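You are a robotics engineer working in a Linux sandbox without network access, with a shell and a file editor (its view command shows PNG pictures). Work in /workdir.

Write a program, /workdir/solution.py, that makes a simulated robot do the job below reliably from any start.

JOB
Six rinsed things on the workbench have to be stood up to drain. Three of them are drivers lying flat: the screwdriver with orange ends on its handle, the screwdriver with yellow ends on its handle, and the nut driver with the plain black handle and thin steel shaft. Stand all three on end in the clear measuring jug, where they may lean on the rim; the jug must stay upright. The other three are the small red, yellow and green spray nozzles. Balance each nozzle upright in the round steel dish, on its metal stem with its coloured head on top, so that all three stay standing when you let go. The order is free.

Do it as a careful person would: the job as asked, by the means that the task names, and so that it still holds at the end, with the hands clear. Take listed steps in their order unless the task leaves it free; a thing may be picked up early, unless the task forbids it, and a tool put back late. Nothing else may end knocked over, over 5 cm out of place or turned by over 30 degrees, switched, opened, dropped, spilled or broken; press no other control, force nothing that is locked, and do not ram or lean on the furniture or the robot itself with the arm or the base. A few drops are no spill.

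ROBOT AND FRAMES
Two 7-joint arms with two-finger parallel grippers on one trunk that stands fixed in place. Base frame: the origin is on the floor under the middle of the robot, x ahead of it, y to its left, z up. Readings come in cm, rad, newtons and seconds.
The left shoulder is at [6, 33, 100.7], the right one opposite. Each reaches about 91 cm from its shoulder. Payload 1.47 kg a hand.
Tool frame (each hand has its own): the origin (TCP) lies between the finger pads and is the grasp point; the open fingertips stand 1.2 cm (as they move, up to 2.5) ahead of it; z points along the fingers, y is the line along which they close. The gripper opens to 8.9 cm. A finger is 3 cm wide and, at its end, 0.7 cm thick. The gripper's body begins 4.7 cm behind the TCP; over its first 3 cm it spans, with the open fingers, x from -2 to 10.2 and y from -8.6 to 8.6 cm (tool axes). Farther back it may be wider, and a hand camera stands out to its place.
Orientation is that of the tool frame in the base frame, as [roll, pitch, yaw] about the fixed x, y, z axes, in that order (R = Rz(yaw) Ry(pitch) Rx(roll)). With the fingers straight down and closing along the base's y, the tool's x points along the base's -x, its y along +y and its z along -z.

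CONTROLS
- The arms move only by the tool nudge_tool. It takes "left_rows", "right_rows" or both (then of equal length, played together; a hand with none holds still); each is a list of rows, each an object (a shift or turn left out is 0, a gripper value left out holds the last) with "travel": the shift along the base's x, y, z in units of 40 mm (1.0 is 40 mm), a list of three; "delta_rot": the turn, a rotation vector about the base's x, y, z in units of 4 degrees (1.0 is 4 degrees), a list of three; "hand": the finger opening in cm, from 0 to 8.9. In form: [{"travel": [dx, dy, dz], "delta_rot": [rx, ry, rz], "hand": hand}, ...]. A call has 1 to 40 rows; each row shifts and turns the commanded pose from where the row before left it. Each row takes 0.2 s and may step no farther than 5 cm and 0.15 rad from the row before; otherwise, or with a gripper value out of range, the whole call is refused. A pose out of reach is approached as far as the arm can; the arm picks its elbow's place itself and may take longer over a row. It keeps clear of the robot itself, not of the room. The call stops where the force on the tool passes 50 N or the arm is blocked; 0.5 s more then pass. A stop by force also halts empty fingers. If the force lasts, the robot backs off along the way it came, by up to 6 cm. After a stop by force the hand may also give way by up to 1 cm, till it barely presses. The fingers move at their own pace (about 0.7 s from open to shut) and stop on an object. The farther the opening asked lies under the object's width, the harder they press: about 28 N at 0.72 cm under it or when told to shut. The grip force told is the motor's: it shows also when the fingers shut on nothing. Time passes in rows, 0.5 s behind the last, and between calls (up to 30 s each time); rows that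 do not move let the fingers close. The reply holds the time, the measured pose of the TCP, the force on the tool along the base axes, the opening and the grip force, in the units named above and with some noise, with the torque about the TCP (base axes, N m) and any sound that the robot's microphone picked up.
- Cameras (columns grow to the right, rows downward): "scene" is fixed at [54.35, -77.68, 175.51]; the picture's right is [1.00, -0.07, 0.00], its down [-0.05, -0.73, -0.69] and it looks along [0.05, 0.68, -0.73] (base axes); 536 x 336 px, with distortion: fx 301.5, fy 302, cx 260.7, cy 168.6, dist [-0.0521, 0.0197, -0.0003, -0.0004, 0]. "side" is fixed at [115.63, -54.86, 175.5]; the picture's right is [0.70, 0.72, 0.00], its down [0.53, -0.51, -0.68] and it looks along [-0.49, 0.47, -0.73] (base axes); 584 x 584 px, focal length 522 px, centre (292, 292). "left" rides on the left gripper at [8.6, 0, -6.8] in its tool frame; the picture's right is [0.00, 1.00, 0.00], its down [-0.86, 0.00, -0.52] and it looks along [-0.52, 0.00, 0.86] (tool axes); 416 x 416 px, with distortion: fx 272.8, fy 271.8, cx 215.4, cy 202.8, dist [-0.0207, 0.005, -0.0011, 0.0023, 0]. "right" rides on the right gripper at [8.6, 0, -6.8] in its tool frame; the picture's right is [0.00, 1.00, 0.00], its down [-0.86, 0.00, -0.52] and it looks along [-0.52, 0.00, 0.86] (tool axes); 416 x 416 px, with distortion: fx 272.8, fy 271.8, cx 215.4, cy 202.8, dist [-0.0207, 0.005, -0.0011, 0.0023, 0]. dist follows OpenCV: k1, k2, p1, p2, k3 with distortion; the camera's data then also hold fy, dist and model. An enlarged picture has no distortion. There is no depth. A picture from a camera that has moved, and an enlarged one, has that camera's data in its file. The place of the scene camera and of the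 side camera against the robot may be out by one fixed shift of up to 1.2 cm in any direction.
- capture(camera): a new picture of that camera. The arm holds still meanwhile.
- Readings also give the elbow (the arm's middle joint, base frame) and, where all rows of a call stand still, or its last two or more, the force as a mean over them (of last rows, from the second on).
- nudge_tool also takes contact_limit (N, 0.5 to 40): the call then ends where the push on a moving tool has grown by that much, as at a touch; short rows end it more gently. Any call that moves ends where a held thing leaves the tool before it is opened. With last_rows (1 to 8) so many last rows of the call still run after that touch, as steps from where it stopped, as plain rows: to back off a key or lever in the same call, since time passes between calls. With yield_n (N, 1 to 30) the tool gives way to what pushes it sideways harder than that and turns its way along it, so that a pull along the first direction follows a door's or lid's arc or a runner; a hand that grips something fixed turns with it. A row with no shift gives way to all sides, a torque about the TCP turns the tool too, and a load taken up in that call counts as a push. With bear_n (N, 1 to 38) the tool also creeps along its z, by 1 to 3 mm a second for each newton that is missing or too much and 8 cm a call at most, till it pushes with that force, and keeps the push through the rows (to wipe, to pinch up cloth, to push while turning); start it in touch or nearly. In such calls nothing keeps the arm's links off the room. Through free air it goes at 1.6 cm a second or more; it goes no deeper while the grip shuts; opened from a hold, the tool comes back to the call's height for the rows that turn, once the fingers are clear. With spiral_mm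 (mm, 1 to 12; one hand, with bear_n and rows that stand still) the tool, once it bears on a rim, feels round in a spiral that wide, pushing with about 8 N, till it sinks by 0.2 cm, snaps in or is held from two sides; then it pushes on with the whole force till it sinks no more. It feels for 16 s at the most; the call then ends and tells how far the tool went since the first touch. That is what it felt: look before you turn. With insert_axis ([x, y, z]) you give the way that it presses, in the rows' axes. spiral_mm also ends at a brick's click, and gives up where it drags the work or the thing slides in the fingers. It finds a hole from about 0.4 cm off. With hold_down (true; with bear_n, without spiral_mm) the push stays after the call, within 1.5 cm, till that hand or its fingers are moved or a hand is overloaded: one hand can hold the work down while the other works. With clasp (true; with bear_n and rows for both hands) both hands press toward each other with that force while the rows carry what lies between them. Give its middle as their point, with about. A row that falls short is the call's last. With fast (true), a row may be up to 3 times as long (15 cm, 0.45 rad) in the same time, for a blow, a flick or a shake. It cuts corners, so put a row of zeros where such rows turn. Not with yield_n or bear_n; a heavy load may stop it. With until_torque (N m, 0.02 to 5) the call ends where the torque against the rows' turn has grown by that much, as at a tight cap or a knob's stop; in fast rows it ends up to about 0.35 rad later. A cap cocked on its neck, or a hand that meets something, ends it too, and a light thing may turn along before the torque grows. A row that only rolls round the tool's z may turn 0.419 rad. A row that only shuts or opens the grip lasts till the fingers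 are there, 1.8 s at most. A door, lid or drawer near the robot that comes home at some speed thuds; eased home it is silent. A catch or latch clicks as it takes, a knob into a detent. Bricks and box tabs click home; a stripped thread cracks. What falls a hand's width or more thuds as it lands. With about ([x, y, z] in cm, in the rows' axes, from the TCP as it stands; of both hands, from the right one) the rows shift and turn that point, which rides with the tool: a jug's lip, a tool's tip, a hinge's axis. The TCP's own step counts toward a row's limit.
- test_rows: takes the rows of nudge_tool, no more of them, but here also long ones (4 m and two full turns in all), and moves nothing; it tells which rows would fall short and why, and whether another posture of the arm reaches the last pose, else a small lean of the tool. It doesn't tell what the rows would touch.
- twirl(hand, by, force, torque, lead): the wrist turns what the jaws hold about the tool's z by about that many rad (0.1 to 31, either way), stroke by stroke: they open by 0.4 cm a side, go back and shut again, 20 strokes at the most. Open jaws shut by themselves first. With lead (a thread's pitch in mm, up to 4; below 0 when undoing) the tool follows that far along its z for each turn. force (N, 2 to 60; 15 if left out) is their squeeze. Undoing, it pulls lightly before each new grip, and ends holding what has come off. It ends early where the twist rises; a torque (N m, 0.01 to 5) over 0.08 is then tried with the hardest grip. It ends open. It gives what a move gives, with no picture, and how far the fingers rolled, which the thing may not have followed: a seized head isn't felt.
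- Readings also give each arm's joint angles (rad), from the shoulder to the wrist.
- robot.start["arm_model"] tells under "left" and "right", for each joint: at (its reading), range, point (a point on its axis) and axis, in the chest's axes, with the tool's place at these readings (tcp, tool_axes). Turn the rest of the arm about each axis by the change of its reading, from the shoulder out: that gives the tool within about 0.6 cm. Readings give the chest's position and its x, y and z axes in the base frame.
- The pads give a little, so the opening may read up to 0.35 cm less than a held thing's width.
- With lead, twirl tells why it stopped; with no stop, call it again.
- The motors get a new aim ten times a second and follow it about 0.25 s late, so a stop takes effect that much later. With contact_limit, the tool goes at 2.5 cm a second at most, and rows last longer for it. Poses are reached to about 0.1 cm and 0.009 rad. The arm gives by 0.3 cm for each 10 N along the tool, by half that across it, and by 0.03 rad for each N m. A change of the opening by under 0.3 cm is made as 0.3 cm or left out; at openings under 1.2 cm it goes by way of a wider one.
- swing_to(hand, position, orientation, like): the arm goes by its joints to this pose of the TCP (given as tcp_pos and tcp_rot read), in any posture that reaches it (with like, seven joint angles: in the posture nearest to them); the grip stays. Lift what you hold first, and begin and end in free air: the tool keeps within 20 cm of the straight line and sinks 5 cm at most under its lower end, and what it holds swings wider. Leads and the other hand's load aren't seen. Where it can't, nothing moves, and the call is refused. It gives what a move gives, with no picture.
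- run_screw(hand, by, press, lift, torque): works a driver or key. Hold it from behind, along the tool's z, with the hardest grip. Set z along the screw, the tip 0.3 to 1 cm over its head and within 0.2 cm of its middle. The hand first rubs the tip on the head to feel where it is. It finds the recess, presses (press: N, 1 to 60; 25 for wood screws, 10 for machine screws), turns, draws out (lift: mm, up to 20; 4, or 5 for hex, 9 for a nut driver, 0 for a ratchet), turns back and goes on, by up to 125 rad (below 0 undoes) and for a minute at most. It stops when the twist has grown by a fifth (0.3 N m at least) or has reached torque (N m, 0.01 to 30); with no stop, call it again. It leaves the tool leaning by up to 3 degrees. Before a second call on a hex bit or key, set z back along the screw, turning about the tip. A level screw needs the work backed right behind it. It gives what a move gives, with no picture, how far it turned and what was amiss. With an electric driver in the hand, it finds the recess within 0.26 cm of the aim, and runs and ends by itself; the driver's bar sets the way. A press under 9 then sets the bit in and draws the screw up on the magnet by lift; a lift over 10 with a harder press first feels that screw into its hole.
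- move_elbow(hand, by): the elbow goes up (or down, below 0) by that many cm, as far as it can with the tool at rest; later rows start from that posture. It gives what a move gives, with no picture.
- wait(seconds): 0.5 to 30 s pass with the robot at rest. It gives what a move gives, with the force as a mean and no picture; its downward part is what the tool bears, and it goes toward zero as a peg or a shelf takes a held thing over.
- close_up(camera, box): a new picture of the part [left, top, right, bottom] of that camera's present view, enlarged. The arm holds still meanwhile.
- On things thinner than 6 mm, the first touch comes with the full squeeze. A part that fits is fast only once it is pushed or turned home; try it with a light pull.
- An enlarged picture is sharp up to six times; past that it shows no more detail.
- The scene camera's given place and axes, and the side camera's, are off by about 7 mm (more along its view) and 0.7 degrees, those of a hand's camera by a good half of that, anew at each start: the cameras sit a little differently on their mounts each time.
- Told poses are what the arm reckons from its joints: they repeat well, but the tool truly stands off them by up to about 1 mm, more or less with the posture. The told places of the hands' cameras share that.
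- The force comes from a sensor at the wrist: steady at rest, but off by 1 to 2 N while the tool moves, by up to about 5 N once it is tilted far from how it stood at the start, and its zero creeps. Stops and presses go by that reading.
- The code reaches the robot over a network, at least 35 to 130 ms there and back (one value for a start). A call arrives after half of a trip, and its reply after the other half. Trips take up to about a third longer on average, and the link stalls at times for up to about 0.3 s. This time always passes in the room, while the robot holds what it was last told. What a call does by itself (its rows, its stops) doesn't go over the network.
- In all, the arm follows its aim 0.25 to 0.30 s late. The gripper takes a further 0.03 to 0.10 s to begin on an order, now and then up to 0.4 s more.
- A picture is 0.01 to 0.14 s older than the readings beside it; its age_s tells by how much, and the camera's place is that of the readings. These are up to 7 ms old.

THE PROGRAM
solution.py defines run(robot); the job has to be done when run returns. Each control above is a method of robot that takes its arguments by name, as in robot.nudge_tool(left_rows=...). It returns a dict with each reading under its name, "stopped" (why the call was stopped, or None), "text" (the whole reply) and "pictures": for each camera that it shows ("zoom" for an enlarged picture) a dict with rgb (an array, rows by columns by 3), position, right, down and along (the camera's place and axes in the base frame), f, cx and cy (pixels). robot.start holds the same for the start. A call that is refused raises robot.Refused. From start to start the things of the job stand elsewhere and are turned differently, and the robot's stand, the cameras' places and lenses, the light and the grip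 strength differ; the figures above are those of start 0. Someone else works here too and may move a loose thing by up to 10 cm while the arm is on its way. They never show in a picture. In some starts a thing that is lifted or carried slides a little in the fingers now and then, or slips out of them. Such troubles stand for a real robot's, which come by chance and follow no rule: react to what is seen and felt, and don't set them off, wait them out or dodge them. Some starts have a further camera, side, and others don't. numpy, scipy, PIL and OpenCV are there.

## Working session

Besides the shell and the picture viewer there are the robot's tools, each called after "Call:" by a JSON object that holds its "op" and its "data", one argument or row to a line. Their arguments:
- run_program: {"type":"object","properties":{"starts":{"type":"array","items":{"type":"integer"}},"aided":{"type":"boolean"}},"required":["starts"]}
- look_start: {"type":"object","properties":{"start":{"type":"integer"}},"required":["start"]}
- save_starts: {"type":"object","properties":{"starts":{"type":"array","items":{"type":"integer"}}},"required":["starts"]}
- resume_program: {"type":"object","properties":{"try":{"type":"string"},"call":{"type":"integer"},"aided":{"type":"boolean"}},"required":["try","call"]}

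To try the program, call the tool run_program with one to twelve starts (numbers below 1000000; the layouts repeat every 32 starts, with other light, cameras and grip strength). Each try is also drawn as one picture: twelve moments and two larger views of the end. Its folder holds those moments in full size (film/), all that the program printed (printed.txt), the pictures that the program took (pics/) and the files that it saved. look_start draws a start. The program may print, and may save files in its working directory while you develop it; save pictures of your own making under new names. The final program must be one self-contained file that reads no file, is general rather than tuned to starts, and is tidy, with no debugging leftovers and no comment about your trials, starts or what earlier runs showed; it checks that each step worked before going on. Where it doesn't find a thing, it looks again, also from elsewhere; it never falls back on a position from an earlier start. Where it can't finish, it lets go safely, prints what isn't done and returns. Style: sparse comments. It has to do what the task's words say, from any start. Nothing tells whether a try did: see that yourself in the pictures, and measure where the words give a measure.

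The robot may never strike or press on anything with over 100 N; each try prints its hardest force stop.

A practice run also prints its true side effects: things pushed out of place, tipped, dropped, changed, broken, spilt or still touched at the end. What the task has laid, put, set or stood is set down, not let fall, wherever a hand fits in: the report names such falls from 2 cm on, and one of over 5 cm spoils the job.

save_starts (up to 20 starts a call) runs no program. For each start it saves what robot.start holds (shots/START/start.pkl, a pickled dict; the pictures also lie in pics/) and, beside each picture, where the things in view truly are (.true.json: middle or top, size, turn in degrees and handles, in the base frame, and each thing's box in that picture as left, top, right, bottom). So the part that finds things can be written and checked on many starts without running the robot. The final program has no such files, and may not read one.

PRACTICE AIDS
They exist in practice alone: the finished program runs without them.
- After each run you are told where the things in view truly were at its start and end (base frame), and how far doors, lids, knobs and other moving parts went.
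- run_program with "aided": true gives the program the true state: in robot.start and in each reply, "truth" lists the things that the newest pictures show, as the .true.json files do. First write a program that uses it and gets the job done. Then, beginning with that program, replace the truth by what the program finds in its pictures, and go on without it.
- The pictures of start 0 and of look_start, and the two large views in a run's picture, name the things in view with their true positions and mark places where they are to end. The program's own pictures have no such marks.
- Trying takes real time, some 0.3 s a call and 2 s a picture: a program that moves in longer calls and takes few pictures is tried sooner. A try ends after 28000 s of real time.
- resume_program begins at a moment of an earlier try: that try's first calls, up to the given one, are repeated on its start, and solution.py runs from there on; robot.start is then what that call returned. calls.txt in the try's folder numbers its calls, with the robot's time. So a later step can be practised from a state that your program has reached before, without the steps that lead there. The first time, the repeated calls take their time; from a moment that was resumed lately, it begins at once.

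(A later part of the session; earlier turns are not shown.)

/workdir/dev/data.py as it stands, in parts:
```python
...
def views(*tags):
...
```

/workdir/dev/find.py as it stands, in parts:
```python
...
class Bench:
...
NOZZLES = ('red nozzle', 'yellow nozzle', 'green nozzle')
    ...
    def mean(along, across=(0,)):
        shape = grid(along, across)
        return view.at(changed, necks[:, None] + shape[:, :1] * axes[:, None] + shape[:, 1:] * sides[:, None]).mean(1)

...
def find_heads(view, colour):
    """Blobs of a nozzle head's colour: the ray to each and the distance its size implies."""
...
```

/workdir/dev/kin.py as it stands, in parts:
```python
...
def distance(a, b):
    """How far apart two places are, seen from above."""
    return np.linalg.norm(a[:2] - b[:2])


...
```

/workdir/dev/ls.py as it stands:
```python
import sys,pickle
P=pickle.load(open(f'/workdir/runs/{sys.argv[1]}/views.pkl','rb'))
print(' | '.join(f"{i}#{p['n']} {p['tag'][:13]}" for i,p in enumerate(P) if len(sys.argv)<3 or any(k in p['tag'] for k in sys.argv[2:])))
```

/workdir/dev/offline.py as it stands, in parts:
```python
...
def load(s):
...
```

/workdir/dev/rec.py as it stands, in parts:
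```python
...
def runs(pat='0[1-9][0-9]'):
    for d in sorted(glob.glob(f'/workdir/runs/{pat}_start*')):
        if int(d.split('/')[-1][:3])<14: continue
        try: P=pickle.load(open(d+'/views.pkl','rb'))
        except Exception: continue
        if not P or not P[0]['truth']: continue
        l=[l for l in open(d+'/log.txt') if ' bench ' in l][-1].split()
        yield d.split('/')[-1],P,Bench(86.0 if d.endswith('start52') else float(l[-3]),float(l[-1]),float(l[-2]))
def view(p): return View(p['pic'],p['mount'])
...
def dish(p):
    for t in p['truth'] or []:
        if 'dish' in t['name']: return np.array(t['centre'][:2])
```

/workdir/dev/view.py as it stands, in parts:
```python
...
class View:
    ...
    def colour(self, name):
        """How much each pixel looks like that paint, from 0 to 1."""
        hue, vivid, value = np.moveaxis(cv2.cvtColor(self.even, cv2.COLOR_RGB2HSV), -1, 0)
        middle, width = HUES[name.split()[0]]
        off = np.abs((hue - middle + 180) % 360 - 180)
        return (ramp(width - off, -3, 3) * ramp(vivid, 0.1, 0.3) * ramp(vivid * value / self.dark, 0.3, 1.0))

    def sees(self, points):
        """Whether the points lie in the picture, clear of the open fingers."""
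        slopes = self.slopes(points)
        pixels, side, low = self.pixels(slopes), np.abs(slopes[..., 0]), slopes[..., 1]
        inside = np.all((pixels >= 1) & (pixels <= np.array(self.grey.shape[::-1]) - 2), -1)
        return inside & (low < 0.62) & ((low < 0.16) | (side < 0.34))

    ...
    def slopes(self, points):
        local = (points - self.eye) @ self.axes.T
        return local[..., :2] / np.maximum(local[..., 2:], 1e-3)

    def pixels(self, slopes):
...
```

```bash
cd /workdir; for s in 33 34 36 39; do echo "#### $s"; grep -E "DROP|nozzle .* \[|TROUBLE|TRUE spray|== take|== turn|turn plan|touch|dish \[|expect|HELD" runs/016_start$s/log.txt | grep -vE "saw|head " | awk '{k=$3$4$5$6$7$8; if (k!=p) print; p=k}' | cut -c1-150 | awk '!/HELD/ || (c++%6==0)' | head -70; done
```

```text
#### 33
   5.7 #1    TRUE spray nozzle [ 56.2 -28.8  87.5] -164.0 0
   5.7 #1    TRUE steel parts dish [ 59.5 -17.2  88.1] 15.0 0
   5.7 #1    TRUE spray nozzle [ 75.4 -47.1  87.5] 67.0 0
   5.7 #1    TRUE spray nozzle [ 64.3 -42.2  87.5] -32.0 0
  97.1 #41 nozzle red nozzle 2.32 [-0. -0. -1.]
  97.1 #41 == take red nozzle [ 55.94 -28.79  89.51] [ 0.37  0.03 -0.93] q [ 0.08 -0.14  0.    2.31  0.    0.59 -0.  ]
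 109.6 #48    TRUE spray nozzle [ 56.2 -28.8  87.6] -164.0 1
 110.7 #49 expect [-0.41 -0.    1.9 ] [-0.37 -0.    0.93]
 112.8 #50    HELD spray nozzle [-0.55  0.06  1.97] tilt 1
 114.5 #51 == DROP red nozzle
 115.7 #52    TRUE spray nozzle [ 55.6 -31.6  87.1] 108.0 90
 131.3 #64 nozzle red nozzle 0.98 [ 0.92  0.26 -0.29]
 131.3 #64 == take red nozzle [ 54.4  -31.94  89.34] [ 0.45  0.13 -0.88] q [-0.03 -0.22  0.03  2.44  0.31  0.47  2.62]
 150.9 #71    TRUE spray nozzle [ 55.6 -31.7  87.1] 108.0 90
 152.0 #72 expect [0.01 0.   2.67] [-0.71 -0.    0.71]
 154.2 #73 == carry red nozzle 1.85 [-0.02  0.71 -0.71] [-0.04  0.22  0.08  1.91  0.85  1.18 -1.98]
 175.8 #77    HELD spray nozzle [-0.07 -0.02  2.53] tilt 17
 176.8 #79 dish [ 59.74 -16.96] 0.34903377
 188.9 #83 touch True [ 0.    0.02 -0.08]
 189.9 #84    TRUE spray nozzle [ 59.3 -14.3  88.3] 129.0 73
 205.6 #96 nozzle red nozzle 1.28 [-0.55 -0.78 -0.29]
 216.5 #105 nozzle red nozzle 1.21 [-0.52 -0.8  -0.29]
 216.5 #105 == turn red nozzle
 216.5 #105 TROUBLE red nozzle there is no way to take it
 229.6 #115 nozzle red nozzle 1.29 [-0.57 -0.77 -0.29]
 229.6 #115 == turn red nozzle
 229.6 #115 turn plan [ 61.12 -31.11  89.5 ] [-0.18 -0.14 -0.97]
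 229.6 #115 == take red nozzle [ 60.11 -13.72  90.9 ] [-0.23 -0.05 -0.97] q [0.33 0.59 0.   1.13 0.03 1.65 2.52]
 245.5 #122    TRUE spray nozzle [ 59.2 -14.3  88.3] 129.0 74
 246.6 #123 expect [ 0.6  -0.    2.52] [ 0.89 -0.    0.45]
 251.8 #125    HELD spray nozzle [0.76 0.01 2.72] tilt 73
 264.4 #129 touch True [-0.12 -0.07 -0.14]
 265.4 #130    TRUE spray nozzle [ 60.4 -32.4  86.9] 155.0 73
 277.4 #139 nozzle red nozzle 1.12 [-0.12 -0.95 -0.29]
 277.4 #139 == take red nozzle [ 60.69 -31.07  89.34] [-0.06 -0.47 -0.88] q [ 0.27  0.37 -0.05  1.57 -0.45  1.39 -1.11]
 298.1 #147 expect [-0.01  0.    2.62] [-0.71 -0.    0.71]
 300.5 #148 == carry red nozzle 1.85 [-0.02  0.71 -0.71] [-0.05  0.22  0.08  1.91  0.85  1.18 -1.98]
 308.5 #150    HELD spray nozzle [-0.07 -0.02  2.6 ] tilt 2
 309.6 #152 dish [ 60.28 -14.91] 0.25873756
 309.6 #152 TROUBLE red nozzle the dish was not where it had been
 333.8 #158    HELD spray nozzle [-0.05 -0.1   2.68] tilt 75
 334.9 #159 touch True [ 0.03  0.06 -0.07]
 351.0 #172 nozzle red nozzle 1.11 [-0.12 -0.95 -0.29]
 351.0 #172 == take red nozzle [ 60.63 -31.06  89.34] [-0.06 -0.47 -0.88] q [ 0.27  0.37 -0.05  1.58 -0.45  1.39 -1.11]
 370.2 #179    TRUE spray nozzle [ 60.5 -32.4  86.9] 156.0 73
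 371.3 #180 expect [-0.05 -0.    2.57] [-0.7  -0.    0.71]
 373.7 #181 == carry red nozzle 1.85 [-0.02  0.71 -0.71] [-0.05  0.22  0.08  1.91  0.85  1.18 -1.98]
 382.2 #185 dish [ 59.69 -17.  ] 0.31211445
 385.8 #186    HELD spray nozzle [-0.2  -0.02  2.57] tilt 1
 394.4 #189 touch True [ 0.03 -0.03 -0.05]
 395.4 #190    TRUE spray nozzle [ 57.3 -14.9  88.9] 136.0 0
 411.5 #202 nozzle red nozzle 2.38 [-0. -0. -1.]
 420.6 #211 nozzle red nozzle 2.31 [-0. -0. -1.]
 427.1 #217 nozzle yellow nozzle 2.44 [-0. -0. -1.]
 427.1 #217 == take yellow nozzle [ 75.03 -46.74  89.55] [ 0.44 -0.27 -0.86] q [-0.08  0.47 -0.1   1.58 -0.28  0.6   0.58]
 442.0 #225    TRUE spray nozzle [ 75.4 -47.1  87.6] 67.0 1
 443.0 #226 expect [-0.5   0.    1.92] [-0.51  0.    0.86]
 446.8 #228 == DROP yellow nozzle
 448.1 #229    TRUE spray nozzle [ 74.6 -46.4  86.9] 70.0 73
 463.7 #241 nozzle red nozzle 2.39 [-0. -0. -1.]
 470.0 #247 nozzle yellow nozzle 1.06 [ 0.77 -0.56 -0.29]
 470.0 #247 == take yellow nozzle [ 73.85 -45.65  89.32] [ 0.33 -0.24 -0.91] q [-0.09  0.5  -0.06  1.49 -0.23  0.8  -2.52]
 487.7 #254    TRUE spray nozzle [ 74.7 -46.3  86.9] 70.0 74
 488.8 #255 expect [-0.01 -0.    2.55] [-0.76 -0.    0.65]
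 491.0 #256    HELD spray nozzle [ 0.15 -0.14  2.58] tilt 73
 491.0 #256 == carry yellow nozzle 1.99 [ 0.39 -0.64 -0.66] [ 0.64  0.26 -0.09  1.89 -0.92  1.2   2.02]
 506.4 #261 dish [ 60.49 -16.78] 0.2518388
 511.0 #263    HELD spray nozzle [0.22 0.07 2.6 ] tilt 1
 519.1 #265 touch True [ 0.04 -0.05 -0.27]
 520.1 #266    TRUE spray nozzle [ 59.9 -21.   88.9] -104.0 0
#### 34
   5.7 #1    TRUE spray nozzle [ 24.2 -76.1  87.5] 58.0 0
   5.7 #1    TRUE steel parts dish [ 47.7 -58.5  88.1] -21.0 0
   5.7 #1    TRUE spray nozzle [ 15.1 -78.1  87.5] 158.0 0
   5.7 #1    TRUE spray nozzle [ 28.9 -55.1  87.5] -109.0 0
  97.9 #40 nozzle red nozzle 2.36 [-0. -0. -1.]
  97.9 #40 == take red nozzle [ 24.02 -75.73  89.45] [ 0.15 -0.35 -0.93] q [-1.17 -0.26 -0.    2.43  0.    0.59 -0.  ]
 111.5 #47    TRUE spray nozzle [ 24.2 -76.1  87.6] 58.0 1
 112.7 #48 expect [-0.36  0.    1.83] [-0.38 -0.    0.92]
 115.1 #49    HELD spray nozzle [-0.36 -0.02  1.93] tilt 1
 116.8 #50 == DROP red nozzle
 118.3 #51    TRUE spray nozzle [ 23.8 -75.4  86.9] 31.0 73
 135.1 #63 nozzle red nozzle 1.03 [ 0.28 -0.91 -0.29]
 135.1 #63 == take red nozzle [ 23.41 -74.24  89.28] [ 0.14 -0.45 -0.88] q [-0.54 -0.43 -0.61  2.55 -0.6   0.53 -2.58]
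 155.9 #70    TRUE spray nozzle [ 23.9 -75.4  86.9] 31.0 73
 157.0 #71 expect [0.06 0.   2.62] [-0.71  0.    0.7 ]
 159.2 #72 == carry red nozzle 1.82 [-0.2  -0.68 -0.71] [-0.2  -0.   -0.04  2.18 -0.87  1.19  2.05]
 172.0 #76 dish [ 47.78 -58.56] 0.46091738
 176.9 #78    HELD spray nozzle [ 0.14 -0.09  2.67] tilt 2
 184.4 #80 touch True [ 0.06 -0.04 -0.19]
 185.5 #81    TRUE spray nozzle [ 44.4 -60.4  88.9] -152.0 0
 201.3 #93 nozzle red nozzle 2.48 [-0. -0. -1.]
 211.9 #102 nozzle red nozzle 2.45 [-0. -0. -1.]
 219.5 #108 nozzle yellow nozzle 2.39 [-0. -0. -1.]
 219.5 #108 == take yellow nozzle [ 15.01 -77.71  89.45] [ 0.07 -0.37 -0.93] q [-1.37 -0.29 -0.    2.46  0.    0.59 -0.  ]
 233.7 #115    TRUE spray nozzle [ 15.2 -78.   87.6] 158.0 3
 234.9 #116 expect [-0.39  0.    1.77] [-0.37 -0.    0.93]
 239.2 #118 == DROP yellow nozzle
 240.3 #119    TRUE spray nozzle [ 12.  -75.2  87.6] -20.0 176
 242.9 #120    TRUE spray nozzle [ 12.1 -75.3  87.5] -20.0 180
 258.8 #131 nozzle red nozzle 2.49 [-0. -0. -1.]
 266.2 #137 nozzle yellow nozzle 0.37 [0. 0. 1.]
 266.2 #137 == turn yellow nozzle
 266.2 #137 TROUBLE yellow nozzle there is no way to take it
 280.1 #147 nozzle red nozzle 2.43 [-0. -0. -1.]
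 287.5 #153 nozzle yellow nozzle 0.43 [0. 0. 1.]
 287.5 #153 == turn yellow nozzle
 287.5 #153 TROUBLE yellow nozzle there is no way to take it
 301.6 #163 nozzle red nozzle 2.43 [-0. -0. -1.]
 310.1 #169 nozzle yellow nozzle 0.3 [0. 0. 1.]
 310.1 #169 == turn yellow nozzle
 310.1 #169 TROUBLE yellow nozzle there is no way to take it
 325.6 #179 nozzle red nozzle 2.44 [-0. -0. -1.]
 333.2 #185 nozzle yellow nozzle 0.37 [0. 0. 1.]
 333.2 #185 == turn yellow nozzle
 333.2 #185 TROUBLE yellow nozzle there is no way to take it
 348.0 #195 nozzle red nozzle 2.41 [-0. -0. -1.]
 355.9 #201 nozzle green nozzle 2.49 [-0. -0. -1.]
 355.9 #201 == take green nozzle [ 28.4  -55.41  89.48] [ 0.42  0.3  -0.86] q [-1.58 -0.52  0.37  2.51  0.7   1.38 -2.13]
 374.2 #208    TRUE spray nozzle [ 29.  -55.1  87.6] -109.0 2
 375.3 #209 expect [-0.5  -0.    1.92] [-0.51 -0.    0.86]
 387.1 #211    HELD spray nozzle [-0.53 -0.08  1.97] tilt 2
 388.8 #212 == DROP green nozzle
 390.1 #213    TRUE spray nozzle [ 44.2 -55.9  88.3] 28.0 74
 406.2 #225 nozzle red nozzle 2.49 [-0. -0. -1.]
 412.7 #231 nozzle green nozzle 1.12 [ 0.54 -0.79 -0.29]
 412.7 #231 == turn green nozzle
 412.7 #231 TROUBLE green nozzle there is no way to take it
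 425.7 #241 nozzle red nozzle 2.42 [-0. -0. -1.]
 432.2 #247 nozzle green nozzle 1.2 [ 0.52 -0.8  -0.29]
 432.2 #247 == turn green nozzle
 432.2 #247 TROUBLE green nozzle there is no way to take it
 445.4 #257 nozzle red nozzle 2.45 [-0. -0. -1.]
 452.2 #263 nozzle green nozzle 1.19 [ 0.53 -0.79 -0.29]
 452.2 #263 == turn green nozzle
 452.2 #263 TROUBLE green nozzle there is no way to take it
 465.1 #273 nozzle red nozzle 2.5 [-0. -0. -1.]
 471.6 #279 nozzle green nozzle 1.15 [ 0.53 -0.8  -0.29]
 471.6 #279 == turn green nozzle
 471.6 #279 TROUBLE green nozzle there is no way to take it
 486.3 #289 nozzle red nozzle 2.49 [-0. -0. -1.]
#### 36
   5.7 #1    TRUE spray nozzle [ 62.8 -40.3  87.5] -3.0 0
   5.7 #1    TRUE steel parts dish [ 72.9 -13.3  88.1] -172.0 0
   5.7 #1    TRUE spray nozzle [ 69.9 -24.5  87.5] 169.0 0
   5.7 #1    TRUE spray nozzle [ 73.5 -42.4  87.5] 168.0 0
  98.9 #42 nozzle red nozzle 2.32 [-0. -0. -1.]
  98.9 #42 == take red nozzle [ 62.27 -40.24  89.48] [ 0.37 -0.05 -0.93] q [-0.13  0.08  0.    2.07 -0.    0.62  0.  ]
 112.7 #49    TRUE spray nozzle [ 62.8 -40.4  87.6] -3.0 1
 113.7 #50 expect [-0.41  0.    1.96] [-0.37  0.    0.93]
 115.9 #51    HELD spray nozzle [-0.36  0.01  2.07] tilt 1
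 118.2 #52 == DROP red nozzle
 120.2 #53    TRUE spray nozzle [ 61.8 -40.4  86.9] 34.0 73
 135.4 #65 nozzle red nozzle 1.01 [ 0.95 -0.13 -0.29]
 135.4 #65 == turn red nozzle
 135.4 #65 turn plan [ 60.54 -41.37  88.9 ] [ 0.  0. -1.]
 135.4 #65 == take red nozzle [ 60.72 -40.19  88.9 ] [ 0.  0. -1.] q [-0.13  0.27  0.    1.69 -0.    1.18  0.01]
 152.4 #73 expect [0.87 0.   2.  ] [0.96 0.   0.29]
 166.3 #78    HELD spray nozzle [1.14 0.08 2.05] tilt 73
 167.3 #79 touch True [ 0.03 -0.04  0.05]
 168.3 #80    TRUE spray nozzle [ 61.7 -41.5  86.9] 42.0 73
 178.0 #89 nozzle red nozzle 1.0 [ 0.96 -0.01 -0.29]
 178.0 #89 == take red nozzle [ 60.33 -41.42  89.31] [ 0.47 -0.   -0.88] q [-0.2  -0.01  0.03  2.23  0.17  0.45  2.85]
 198.7 #96    TRUE spray nozzle [ 61.7 -41.4  86.9] 42.0 73
 199.8 #97 expect [0.05 0.   2.69] [-0.7   0.    0.71]
 201.9 #98 == carry red nozzle 1.95 [-0.02  0.71 -0.71] [-0.04  0.68  0.16  1.26  0.73  1.25 -1.76]
 220.8 #102    HELD spray nozzle [0.03 0.01 2.6 ] tilt 1
 220.8 #103 dish [ 73.02 -13.18] 0.45980054
 232.8 #107 touch True [-0.    0.04 -0.11]
 233.8 #108    TRUE spray nozzle [ 70.1 -10.9  88.9] -74.0 0
 249.4 #120 nozzle red nozzle 2.37 [-0. -0. -1.]
 258.1 #129 nozzle red nozzle 2.43 [-0. -0. -1.]
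 263.6 #135 nozzle yellow nozzle 2.42 [-0. -0. -1.]
 263.6 #135 == take yellow nozzle [ 69.35 -24.9   89.52] [ 0.35  0.38 -0.86] q [-0.07  0.32  0.11  1.76  0.52  0.74 -1.13]
 277.6 #142    TRUE spray nozzle [ 69.9 -24.5  87.6] 169.0 0
 278.7 #143 expect [-0.52 -0.    1.92] [-0.51 -0.    0.86]
 282.4 #145 == DROP yellow nozzle
 283.6 #146    TRUE spray nozzle [ 66.8 -27.   87.5] 54.0 180
 299.2 #158 nozzle red nozzle 2.45 [-0. -0. -1.]
 304.6 #164 nozzle yellow nozzle 0.44 [0. 0. 1.]
 304.6 #164 == turn yellow nozzle
 304.6 #164 TROUBLE yellow nozzle there is no way to take it
 316.4 #174 nozzle red nozzle 2.36 [-0. -0. -1.]
 322.3 #180 nozzle yellow nozzle 0.42 [0. 0. 1.]
 322.3 #180 == turn yellow nozzle
 322.3 #180 TROUBLE yellow nozzle there is no way to take it
 336.0 #190 nozzle red nozzle 2.36 [-0. -0. -1.]
 341.7 #196 nozzle yellow nozzle 0.5 [0. 0. 1.]
 341.7 #196 == turn yellow nozzle
 341.7 #196 TROUBLE yellow nozzle there is no way to take it
 354.4 #206 nozzle red nozzle 2.41 [-0. -0. -1.]
 359.9 #212 nozzle yellow nozzle 0.45 [0. 0. 1.]
 359.9 #212 == turn yellow nozzle
 359.9 #212 TROUBLE yellow nozzle there is no way to take it
 372.3 #222 nozzle red nozzle 2.46 [-0. -0. -1.]
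 378.2 #228 nozzle green nozzle 2.47 [-0. -0. -1.]
 378.2 #228 == take green nozzle [ 72.78 -42.31  89.52] [ 0.51 -0.07 -0.86] q [-0.14  0.35  0.    1.78 -0.    0.47  0.  ]
 391.7 #235    TRUE spray nozzle [ 73.5 -42.4  87.6] 168.0 1
 392.8 #236 expect [-0.57  0.    1.91] [-0.52 -0.    0.86]
 394.9 #237    HELD spray nozzle [-0.53  0.06  2.02] tilt 1
 403.6 #240 == DROP green nozzle
 404.6 #241    TRUE spray nozzle [ 71.  -15.9  88.3] -61.0 73
 421.2 #253 nozzle red nozzle 2.43 [-0. -0. -1.]
 553.2 #315 TROUBLE green nozzle the green nozzle was not found
 565.5 #325 nozzle red nozzle 2.35 [-0. -0. -1.]
 700.8 #387 TROUBLE green nozzle the green nozzle was not found
 713.4 #397 nozzle red nozzle 2.4 [-0. -0. -1.]
 850.6 #459 TROUBLE green nozzle the green nozzle was not found
 861.9 #469 nozzle red nozzle 2.46 [-0. -0. -1.]
 987.2 #531 TROUBLE green nozzle the green nozzle was not found
 998.7 #541 nozzle red nozzle 2.37 [-0. -0. -1.]
1004.9 #547 nozzle yellow nozzle 0.43 [0. 0. 1.]
#### 39
   5.7 #1    TRUE spray nozzle [ 72.6 -28.1  87.5] -113.0 0
   5.7 #1    TRUE steel parts dish [ 70.  -17.   88.1] -90.0 0
   5.7 #1    TRUE spray nozzle [ 70.8 -56.6  87.5] -150.0 0
   5.7 #1    TRUE spray nozzle [ 61.9 -29.9  87.5] -35.0 0
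 100.5 #42 nozzle red nozzle 2.48 [-0. -0. -1.]
 100.5 #42 == take red nozzle [ 72.49 -27.92  89.38] [ 0.09 -0.36 -0.93] q [ 0.25  0.71 -0.08  1.06 -0.34  1.36  1.59]
 115.0 #49    TRUE spray nozzle [ 72.4 -28.1  87.6] -114.0 0
 116.1 #50 expect [-0.35  0.    1.77] [-0.37  0.    0.93]
 118.5 #51    HELD spray nozzle [-0.46  0.05  1.74] tilt 0
 120.1 #52 == DROP red nozzle
 121.1 #53    TRUE spray nozzle [ 70.2 -28.3  86.9] 98.0 73
 137.6 #65 nozzle red nozzle 1.16 [ 0.75 -0.6  -0.29]
 137.6 #65 == turn red nozzle
 137.6 #65 TROUBLE red nozzle there is no way to take it
 151.8 #75 nozzle red nozzle 1.08 [ 0.75 -0.59 -0.29]
 151.8 #75 == turn red nozzle
 151.8 #75 TROUBLE red nozzle there is no way to take it
 165.0 #85 nozzle red nozzle 1.11 [ 0.76 -0.58 -0.29]
 165.0 #85 == turn red nozzle
 165.0 #85 TROUBLE red nozzle there is no way to take it
 178.2 #95 nozzle red nozzle 1.09 [ 0.75 -0.59 -0.29]
 178.2 #95 == turn red nozzle
 178.2 #95 TROUBLE red nozzle there is no way to take it
 193.3 #105 nozzle yellow nozzle 2.53 [-0. -0. -1.]
 193.3 #105 == take yellow nozzle [ 70.45 -56.66  89.38] [ 0.35 -0.13 -0.93] q [-0.35  0.47  0.    1.52 -0.    0.76  0.  ]
 207.9 #112    TRUE spray nozzle [ 70.8 -56.7  87.6] -150.0 2
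 209.0 #113 expect [-0.38  0.    1.91] [-0.38 -0.    0.93]
 212.8 #115 == DROP yellow nozzle
 213.8 #116    TRUE spray nozzle [ 66.9 -55.9  87.5] -31.0 180
 230.9 #128 nozzle yellow nozzle 0.47 [0. 0. 1.]
 230.9 #128 == turn yellow nozzle
 230.9 #128 TROUBLE yellow nozzle there is no way to take it
 245.6 #138 nozzle yellow nozzle 0.52 [0. 0. 1.]
 245.6 #138 == turn yellow nozzle
 245.6 #138 TROUBLE yellow nozzle there is no way to take it
 260.3 #148 nozzle yellow nozzle 0.51 [0. 0. 1.]
 260.3 #148 == turn yellow nozzle
 260.3 #148 TROUBLE yellow nozzle there is no way to take it
 275.8 #158 nozzle yellow nozzle 0.52 [0. 0. 1.]
 275.8 #158 == turn yellow nozzle
 275.8 #158 TROUBLE yellow nozzle there is no way to take it
 290.6 #168 nozzle green nozzle 2.5 [-0. -0. -1.]
 290.6 #168 == take green nozzle [ 61.54 -30.05  89.38] [ 0.37  0.02 -0.93] q [ 0.05  0.04  0.    2.11 -0.    0.6   0.  ]
 303.3 #175    TRUE spray nozzle [ 61.9 -30.   87.6] -35.0 2
 304.4 #176 expect [-0.32  0.    1.86] [-0.37  0.    0.93]
 312.8 #179    HELD spray nozzle [-0.25 -0.08  1.92] tilt 20
 312.8 #179 == DROP green nozzle
 314.0 #180    TRUE spray nozzle [ 70.2 -14.9  88.3] -7.0 73
 385.8 #215 nozzle green nozzle 1.2 [ 0.4   0.87 -0.29]
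 385.8 #215 == take green nozzle [ 69.64 -16.07  90.61] [ 0.19  0.43 -0.88] q [0.07 0.44 0.09 1.52 0.45 0.95 1.92]
 409.2 #222    TRUE spray nozzle [ 70.1 -14.8  88.3] -10.0 74
 410.2 #223 expect [-0.01  0.    2.59] [-0.71  0.    0.71]
 412.6 #224 == carry green nozzle 2.18 [ 0.34 -0.62 -0.71] [ 0.58  0.54 -0.14  1.47 -0.77  1.21  1.84]
 415.3 #225    TRUE spray nozzle [ 70.5 -14.   88.3] 53.0 77
 415.3 #225 TROUBLE green nozzle it slipped out of the fingers
 418.1 #226    TRUE spray nozzle [ 70.5 -14.2  88.3] 61.0 73
 431.2 #236 nozzle green nozzle 1.72 [ 0.27 -0.92 -0.29]
 431.2 #236 == turn green nozzle
 431.2 #236 turn plan [ 65.45 -34.77  89.37] [ 0.18 -0.14 -0.97]
 431.2 #236 == take green nozzle [ 69.9  -13.53  90.77] [ 0.2  -0.12 -0.97] q [ 0.38  0.59 -0.04  1.22 -0.17  1.19  1.7 ]
 445.9 #243    TRUE spray nozzle [ 70.4 -14.2  88.3] 53.0 73
 447.0 #244 expect [0.57 0.   2.61] [0.89 0.   0.45]
 464.0 #249    HELD spray nozzle [0.64 0.09 2.59] tilt 73
 465.1 #250 touch True [-0.02 -0.   -0.05]
 466.1 #251    TRUE spray nozzle [ 66.  -35.7  86.9] 56.0 73
 477.6 #260 nozzle green nozzle 1.22 [ 0.14 -0.95 -0.29]
 477.6 #260 == take green nozzle [ 65.87 -34.94  89.14] [ 0.05 -0.31 -0.95] q [ 0.12  0.42 -0.05  1.51 -0.31  1.21 -1.53]
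 498.6 #268 expect [-0.21 -0.    2.49] [-0.82 -0.    0.57]
 500.8 #269 == carry green nozzle 4.99 [ 0.59  0.57 -0.57] [ 0.09  0.31  0.15  1.92  1.47  0.41 -1.83]
 509.8 #273 dish [ 70.18 -16.87] 0.34748268
```

```bash
cd /workdir; cat dev/pv.py; cat dev/rec.py; python dev/ls.py runs/016_start36 | sed -n 28,44p | cut -c1-100;  python dev/ls.py runs/016_start33 carry | cut -c1-100
```

```text
import sys,pickle,numpy as np
from PIL import Image, ImageDraw
# pv.py out cols size run:idx,idx ...
out=sys.argv[1]; cols=int(sys.argv[2]); size=int(sys.argv[3]); ims=[]
for a in sys.argv[4:]:
    run,sel=a.split(':'); P=pickle.load(open(f'/workdir/runs/{run}/views.pkl','rb'))
    idx=[int(i) for i in sel.split(',')] if sel[0].isdigit() else [i for i,p in enumerate(P) if p['tag'].startswith(sel)]
    for i in idx:
        m=Image.fromarray(np.uint8(P[i]['pic']['rgb'])).resize((size,size),Image.LANCZOS)
        ImageDraw.Draw(m).text((2,2),f"{run[-7:]} {i} #{P[i]['n']} {P[i]['tag'][:22]}",fill=(0,255,255)); ims.append(m)
rows=(len(ims)+cols-1)//cols; W=Image.new('RGB',(cols*size,rows*size))
for i,m in enumerate(ims): W.paste(m,(i%cols*size,i//cols*size))
W.save(out)
"""recorded pictures of full runs, with truth"""
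import sys; sys.path.insert(0,'/workdir/dev')
import pickle,glob,re,numpy as np
from find import *
np.set_printoptions(precision=2, suppress=True, linewidth=170)
TN={'cross screwdriver':'orange screwdriver','flat screwdriver':'yellow screwdriver','nut driver':'nut driver'}
def runs(pat='0[1-9][0-9]'):
    for d in sorted(glob.glob(f'/workdir/runs/{pat}_start*')):
        if int(d.split('/')[-1][:3])<14: continue
        try: P=pickle.load(open(d+'/views.pkl','rb'))
        except Exception: continue
        if not P or not P[0]['truth']: continue
        l=[l for l in open(d+'/log.txt') if ' bench ' in l][-1].split()
        yield d.split('/')[-1],P,Bench(86.0 if d.endswith('start52') else float(l[-3]),float(l[-1]),float(l[-2]))
def view(p): return View(p['pic'],p['mount'])
def lying(p):
    out={}
    for t in p['truth'] or []:
        if t['name'] in TN and t['centre'][2]<87.8:
            k=TN[t['name']]; b,tip=DRIVERS[k]
            out[k]=np.r_[(np.array(t['centre'])-heading(t['yaw'])*(tip-b)/2)[:2],t['yaw']]
    return out
def jug(p):
    for t in p['truth'] or []:
        if t['name']=='measuring jug': return np.r_[(np.array(t['centre'])-1.45*heading(t['yaw']))[:2],t['yaw']]
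def dish(p):
    for t in p['truth'] or []:
        if 'dish' in t['name']: return np.array(t['centre'][:2])Traceback (most recent call last):
  File "/workdir/dev/ls.py", line 2, in <module>
    P=pickle.load(open(f'/workdir/runs/{sys.argv[1]}/views.pkl','rb'))
                  ~~~~^^^^^^^^^^^^^^^^^^^^^^^^^^^^^^^^^^^^^^^^^^^^^^^
FileNotFoundError: [Errno 2] No such file or directory: '/workdir/runs/runs/016_start36/views.pkl'
Traceback (most recent call last):
  File "/workdir/dev/ls.py", line 2, in <module>
    P=pickle.load(open(f'/workdir/runs/{sys.argv[1]}/views.pkl','rb'))
                  ~~~~^^^^^^^^^^^^^^^^^^^^^^^^^^^^^^^^^^^^^^^^^^^^^^^
FileNotFoundError: [Errno 2] No such file or directory: '/workdir/runs/runs/016_start33/views.pkl'
```

```bash
cd /workdir; python - <<'EOF'
import pickle
for s in (33,34,36,39):
    P=pickle.load(open(f'runs/016_start{s}/views.pkl','rb'))
    print(s,' '.join(f"{i}#{p['n']}:{p['tag'][:2]}{p['tag'].split()[1][:1] if ' ' in p['tag'] else ''}" for i,p in enumerate(P) if p['n']<(270 if s!=39 else 290) and p['n']>55))
EOF
```

```text
33 15#58:lod 16#61:lor 17#64:lor 18#68:tar 19#79:car 20#90:lod 21#93:ind 22#96:ind 23#99:lod 24#102:lor 25#105:lor 26#109:lod 27#112:lor 28#115:lor 29#119:tar 30#136:lor 31#139:lor 32#143:tar 33#152:car 34#166:lod 35#169:lor 36#172:lor 37#176:tar 38#185:car 39#196:lod 40#199:ind 41#202:ind 42#205:lod 43#208:ind 44#211:ind 45#214:loy 46#217:loy 47#222:tay 48#235:lod 49#238:ind 50#241:ind 51#244:loy 52#247:loy 53#251:tay 54#261:cay
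34 15#57:lod 16#60:lor 17#63:lor 18#67:tar 19#76:car 20#87:lod 21#90:ind 22#93:ind 23#96:lod 24#99:ind 25#102:ind 26#105:loy 27#108:loy 28#112:tay 29#125:lod 30#128:ind 31#131:ind 32#134:loy 33#137:loy 34#141:lod 35#144:ind 36#147:ind 37#150:loy 38#153:loy 39#157:lod 40#160:ind 41#163:ind 42#166:loy 43#169:loy 44#173:lod 45#176:ind 46#179:ind 47#182:loy 48#185:loy 49#189:lod 50#192:ind 51#195:ind 52#198:log 53#201:log 54#205:tag 55#219:lod 56#222:ind 57#225:ind 58#228:log 59#231:log 60#235:lod 61#238:ind 62#241:ind 63#244:log 64#247:log 65#251:lod 66#254:ind 67#257:ind 68#260:log 69#263:log 70#267:lod
36 15#59:lod 16#62:lor 17#65:lor 18#69:tar 19#86:lor 20#89:lor 21#93:tar 22#103:car 23#114:lod 24#117:ind 25#120:ind 26#123:lod 27#126:ind 28#129:ind 29#132:loy 30#135:loy 31#139:tay 32#152:lod 33#155:ind 34#158:ind 35#161:loy 36#164:loy 37#168:lod 38#171:ind 39#174:ind 40#177:loy 41#180:loy 42#184:lod 43#187:ind 44#190:ind 45#193:loy 46#196:loy 47#200:lod 48#203:ind 49#206:ind 50#209:loy 51#212:loy 52#216:lod 53#219:ind 54#222:ind 55#225:log 56#228:log 57#232:tag 58#247:lod 59#250:ind 60#253:ind 61#256:log 62#259:log 63#262:log 64#266:log 65#269:log
39 15#59:lod 16#62:lor 17#65:lor 18#69:lod 19#72:lor 20#75:lor 21#79:lod 22#82:lor 23#85:lor 24#89:lod 25#92:lor 26#95:lor 27#99:lod 28#102:loy 29#105:loy 30#109:tay 31#122:lod 32#125:loy 33#128:loy 34#132:lod 35#135:loy 36#138:loy 37#142:lod 38#145:loy 39#148:loy 40#152:lod 41#155:loy 42#158:loy 43#162:lod 44#165:log 45#168:log 46#172:tag 47#186:lod 48#189:log 49#192:log 50#195:log 51#199:log 52#202:log 53#206:log 54#209:log 55#212:log 56#215:log 57#219:tag 58#230:lod 59#233:log 60#236:log 61#240:tag 62#257:log 63#260:log 64#264:tag 65#273:cag 66#284:lod 67#287:ind
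```

```bash
cd /workdir; python dev/pv.py /tmp/a.png 4 416 016_start33:16,18,32,33 016_start36:61,62 016_start39:48,60 016_start34:58,59 016_start33:25 016_start39:16
```

```text
(no output)
```

View /tmp/a.png

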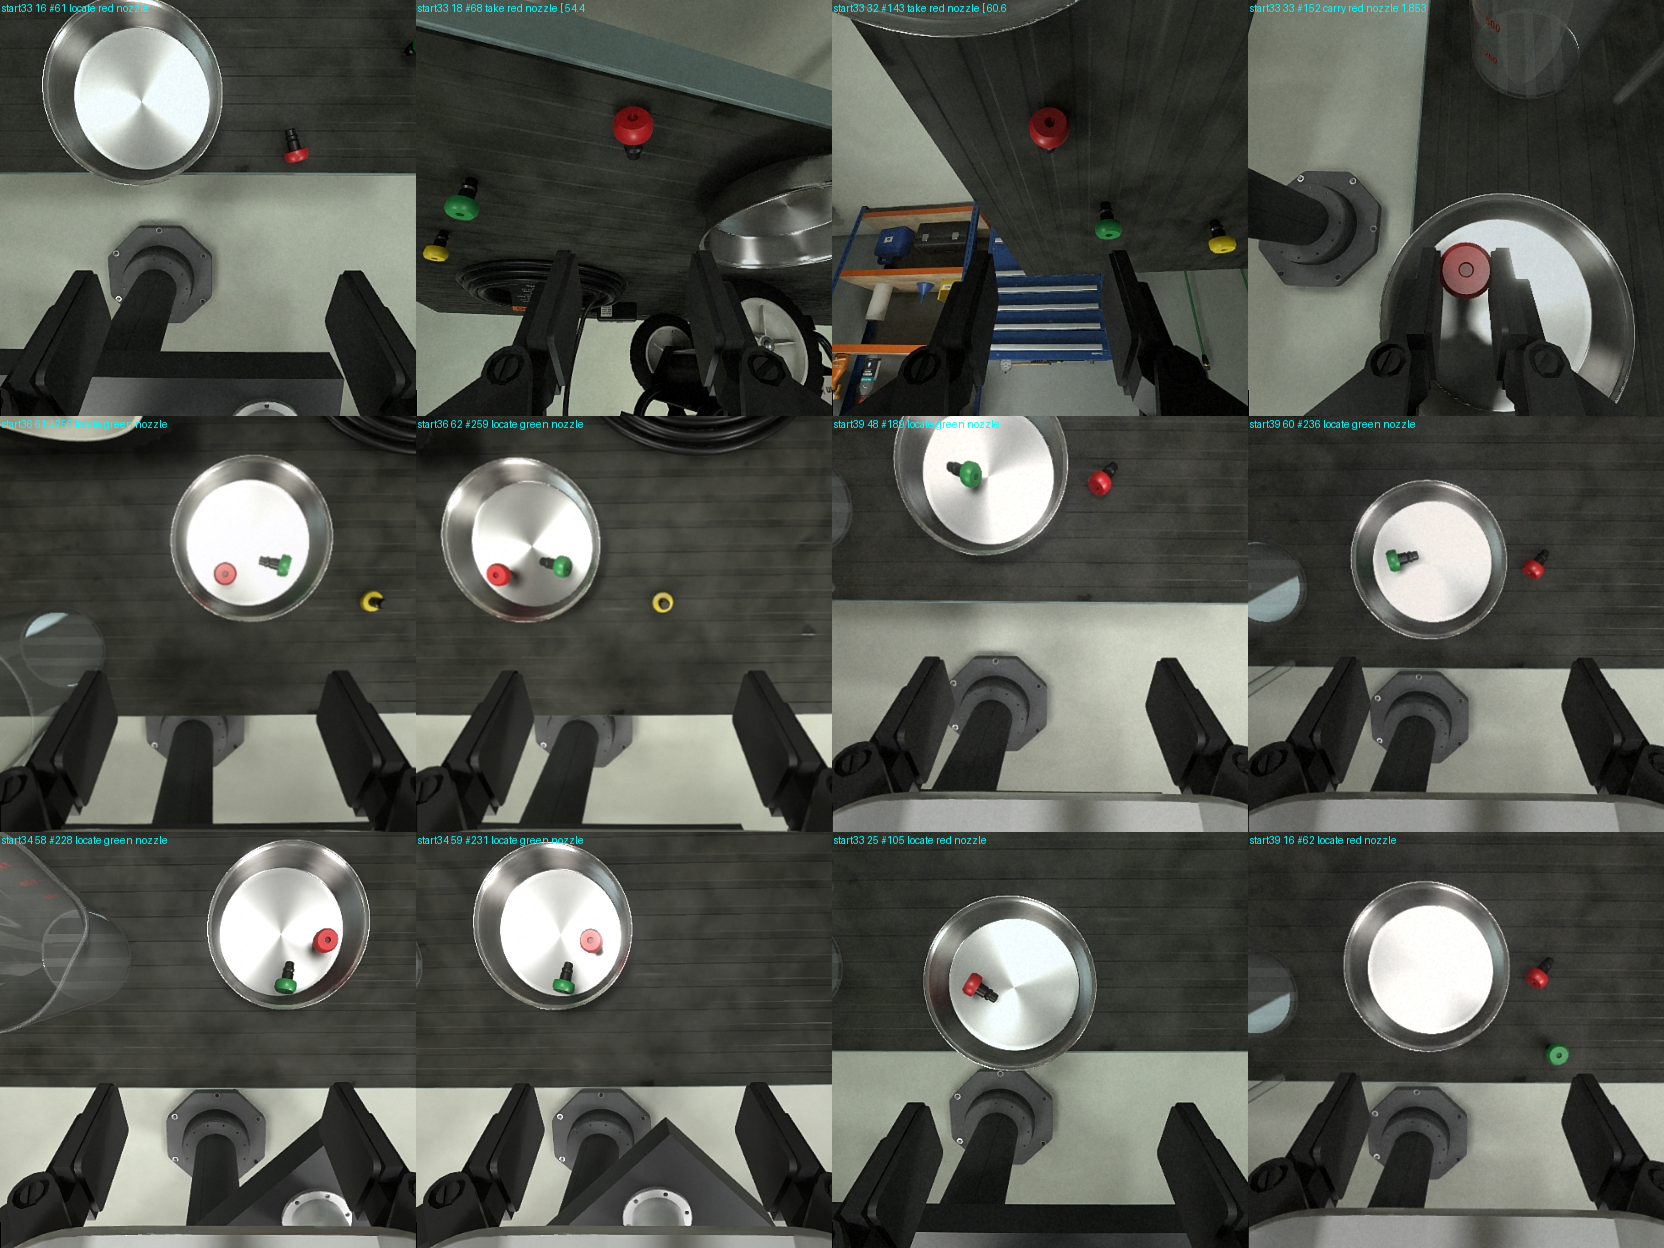

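```bash
cd /workdir; cat > /tmp/t_h.py <<'EOF'
import sys; sys.path.insert(0,'/workdir/dev')
from rec import *
import collections
stats=collections.defaultdict(list)
for name,P,bench in runs('016'):
    for i,p in enumerate(P):
        if not p['tag'].startswith(('locate','inspect')): continue
        v=view(p); d=dish(p)
        T=[t for t in p['truth'] if t['name']=='spray nozzle']
        H=[(c,r,imp) for c in NOZZLES for r,imp in find_heads(v,c)]
        for t in T:
            c=np.array(t['centre'])
            if not v.sees(c+np.array([[2.5,0,0],[-2.5,0,0],[0,2.5,0],[0,-2.5,0]])).all(): continue
            D=np.linalg.norm(c-v.eye)
            if D>42: continue
            m=[(np.linalg.norm(np.cross(c-v.eye,r)),cn,imp/D) for cn,r,imp in H]
            m=min(m) if m else (9,'',0)
            key=(int(round(t['tilt']/10)*10), d is not None and distance(c,d)<7)
            stats[key].append(m[2] if m[0]<1.5 else 0)
            if m[0]>=1.5 or m[2]>1.4: print(name,i,key,m)
for k,s in sorted(stats.items()):
    s=np.array(s); print(k,len(s),'miss',(s==0).sum(),np.percentile(s[s>0],[0,10,50,90,100]))
EOF
python /tmp/t_h.py 2>&1 | tail -40; grep -E "head green" runs/016_start36/log.txt | sed -n 2,6p;  grep -A12 "#253 nozzle" runs/016_start36/log.txt | cut -c1-120 | grep -v " r nudge"
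```

```text
016_start36 190 (70, np.True_) (np.float64(0.9728029369071124), 'green nozzle', np.float64(1.4574383831740523))
016_start36 197 (70, np.True_) (np.float64(0.9874905743218187), 'green nozzle', np.float64(1.4447594564075186))
016_start36 203 (0, np.True_) (np.float64(5.744481553024988), 'green nozzle', np.float64(1.8415313463481429))
016_start36 203 (70, np.True_) (np.float64(0.9776985176075953), 'green nozzle', np.float64(1.7980812377329676))
016_start36 207 (70, np.True_) (np.float64(0.9790721466017767), 'green nozzle', np.float64(1.444407683294958))
016_start36 209 (70, np.True_) (np.float64(0.9982668950014307), 'green nozzle', np.float64(1.4835578736047916))
016_start36 210 (70, np.True_) (np.float64(1.0625808112483166), 'green nozzle', np.float64(1.4194706702627942))
016_start36 212 (70, np.True_) (np.float64(1.001265682621898), 'green nozzle', np.float64(1.4721201453827248))
016_start36 213 (70, np.True_) (np.float64(1.075205821650037), 'green nozzle', np.float64(1.435825324765161))
016_start36 215 (70, np.True_) (np.float64(0.6750034760257253), 'green nozzle', np.float64(1.432411726258813))
016_start36 217 (70, np.True_) (np.float64(0.9889399953682667), 'green nozzle', np.float64(1.4183325054553062))
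016_start36 218 (70, np.True_) (np.float64(1.0534493519609656), 'green nozzle', np.float64(1.4346394071982))
016_start36 220 (70, np.True_) (np.float64(0.97908861740106), 'green nozzle', np.float64(1.490718388222333))
016_start36 221 (70, np.True_) (np.float64(1.0474036725958693), 'green nozzle', np.float64(1.441946359180199))
016_start36 223 (70, np.True_) (np.float64(0.9739108239312743), 'green nozzle', np.float64(1.445756765319068))
016_start36 230 (70, np.True_) (np.float64(0.9824946735108663), 'green nozzle', np.float64(1.421678678097493))
016_start36 236 (0, np.True_) (np.float64(5.756782488881147), 'green nozzle', np.float64(1.8655540870221432))
016_start36 236 (70, np.True_) (np.float64(0.994205008005066), 'green nozzle', np.float64(1.820537566720727))
016_start36 240 (70, np.True_) (np.float64(0.9802362729856122), 'green nozzle', np.float64(1.4451617711584703))
016_start36 242 (70, np.True_) (np.float64(0.9885775770588434), 'green nozzle', np.float64(1.4493969960571709))
016_start36 243 (70, np.True_) (np.float64(1.0809717813619577), 'green nozzle', np.float64(1.4483624993958177))
016_start36 245 (70, np.True_) (np.float64(0.9745702255253135), 'green nozzle', np.float64(1.4432837658098447))
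016_start36 246 (70, np.True_) (np.float64(1.0449900861522357), 'green nozzle', np.float64(1.4294460599254342))
016_start36 248 (70, np.True_) (np.float64(0.6542771903558249), 'green nozzle', np.float64(1.42245468088786))
016_start36 250 (70, np.True_) (np.float64(1.0016229639410268), 'green nozzle', np.float64(1.4670733537835574))
016_start36 251 (70, np.True_) (np.float64(1.0585423917886472), 'green nozzle', np.float64(1.4365106717730507))
016_start36 253 (70, np.True_) (np.float64(0.9870053200947609), 'green nozzle', np.float64(1.4740085573690502))
016_start36 254 (70, np.True_) (np.float64(1.0352097617393263), 'green nozzle', np.float64(1.4256317611546645))
016_start36 256 (70, np.True_) (np.float64(0.977435892205498), 'green nozzle', np.float64(1.4554054268216))
016_start36 267 (0, np.True_) (np.float64(5.764614581487617), 'green nozzle', np.float64(1.8476543108665642))
016_start36 267 (70, np.True_) (np.float64(0.99845779429426), 'green nozzle', np.float64(1.803578788060766))
016_start36 271 (70, np.True_) (np.float64(0.9844253795004471), 'green nozzle', np.float64(1.462264482034015))
016_start36 273 (70, np.True_) (np.float64(0.9980302973767882), 'green nozzle', np.float64(1.448304238377949))
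016_start36 274 (70, np.True_) (np.float64(1.0719960224382183), 'green nozzle', np.float64(1.4322193754059582))
(0, np.False_) 81 miss 0 [0.82 0.86 0.94 0.98 1.05]
(0, np.True_) 431 miss 8 [0.91 0.93 1.   1.11 1.24]
(70, np.False_) 89 miss 0 [0.98 1.01 1.05 1.17 1.24]
(70, np.True_) 270 miss 0 [1.05 1.16 1.31 1.46 1.82]
(90, np.False_) 3 miss 0 [1.24 1.24 1.27 1.27 1.27]
(180, np.False_) 162 miss 0 [0.89 0.91 0.94 0.97 0.99]
 378.2 #228 head green nozzle [ 73.31 -42.39  88.57] 0.02
 421.2 #253 nozzle red nozzle 2.43 [-0. -0. -1.]
 421.2 #253 == locate green nozzle
 421.2 #253 route 1 0.5
 423.9 #254    off 0.07 [ 0.44  0.29 -0.02  1.5  -0.16  1.04  0.48]
 425.0 #256 route 1 0.6
 426.7 #257    off 0.01 [ 0.18  0.13 -0.01  1.71 -0.07  0.96  0.21]
 427.7 #259 saw {'jug': ([71.6, -29.7, 36.0], 0.26), 'dis': ([72.7, -13.5], 1.23)}
 427.7 #259 route 1 1.3
 430.8 #260    off 0.14 [ 0.67  0.47 -0.04  0.74 -0.19  1.65  0.6 ]
 431.8 #262 route 1 1.7
```

```bash
cd /workdir; cat > /tmp/t_h2.py <<'EOF'
import sys; sys.path.insert(0,'/workdir/dev')
from rec import *
P=pickle.load(open('/workdir/runs/016_start36/views.pkl','rb'))
rows=[]
for i in (61,62,190,203,236):
    p=P[i]; v=view(p); d=np.r_[72.9,-13.3,88]
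    x,y=v.pixels(v.slopes(d)).astype(int); h=70
    def crop(a): return cv2.resize(np.pad(a,((h,h),(h,h),(0,0)))[y:y+2*h,x:x+2*h],(280,280),interpolation=cv2.INTER_NEAREST)
    m=np.dstack([v.colour('red'),v.colour('green'),v.colour('yellow')])*255
    rows.append(np.vstack([crop(v.rgb),crop(m)])); print(i,v.eye,v.dark,v.rgb[v.grey <= np.percentile(v.grey, 40)].mean(0))
cv2.imwrite('/tmp/a.png',np.hstack(rows)[...,::-1])
EOF
python /tmp/t_h2.py
```

```text
61 [ 70.74  -9.71 116.24] 34.968925 [35.03 35.69 31.19]
62 [ 70.66 -23.78 116.24] 41.157513 [41.4  42.07 37.01]
190 [ 70.47 -10.43 116.29] 34.505978 [34.55 35.2  30.77]
203 [ 68.63 -12.26 122.57] 40.50606 [40.54 41.32 36.66]
236 [ 68.55 -12.17 122.44] 39.610744 [39.61 40.37 35.85][ WARN:0@1.084] global loadsave.cpp:1063 imwrite_ Unsupported depth image for selected encoder is fallbacked to CV_8U.
```

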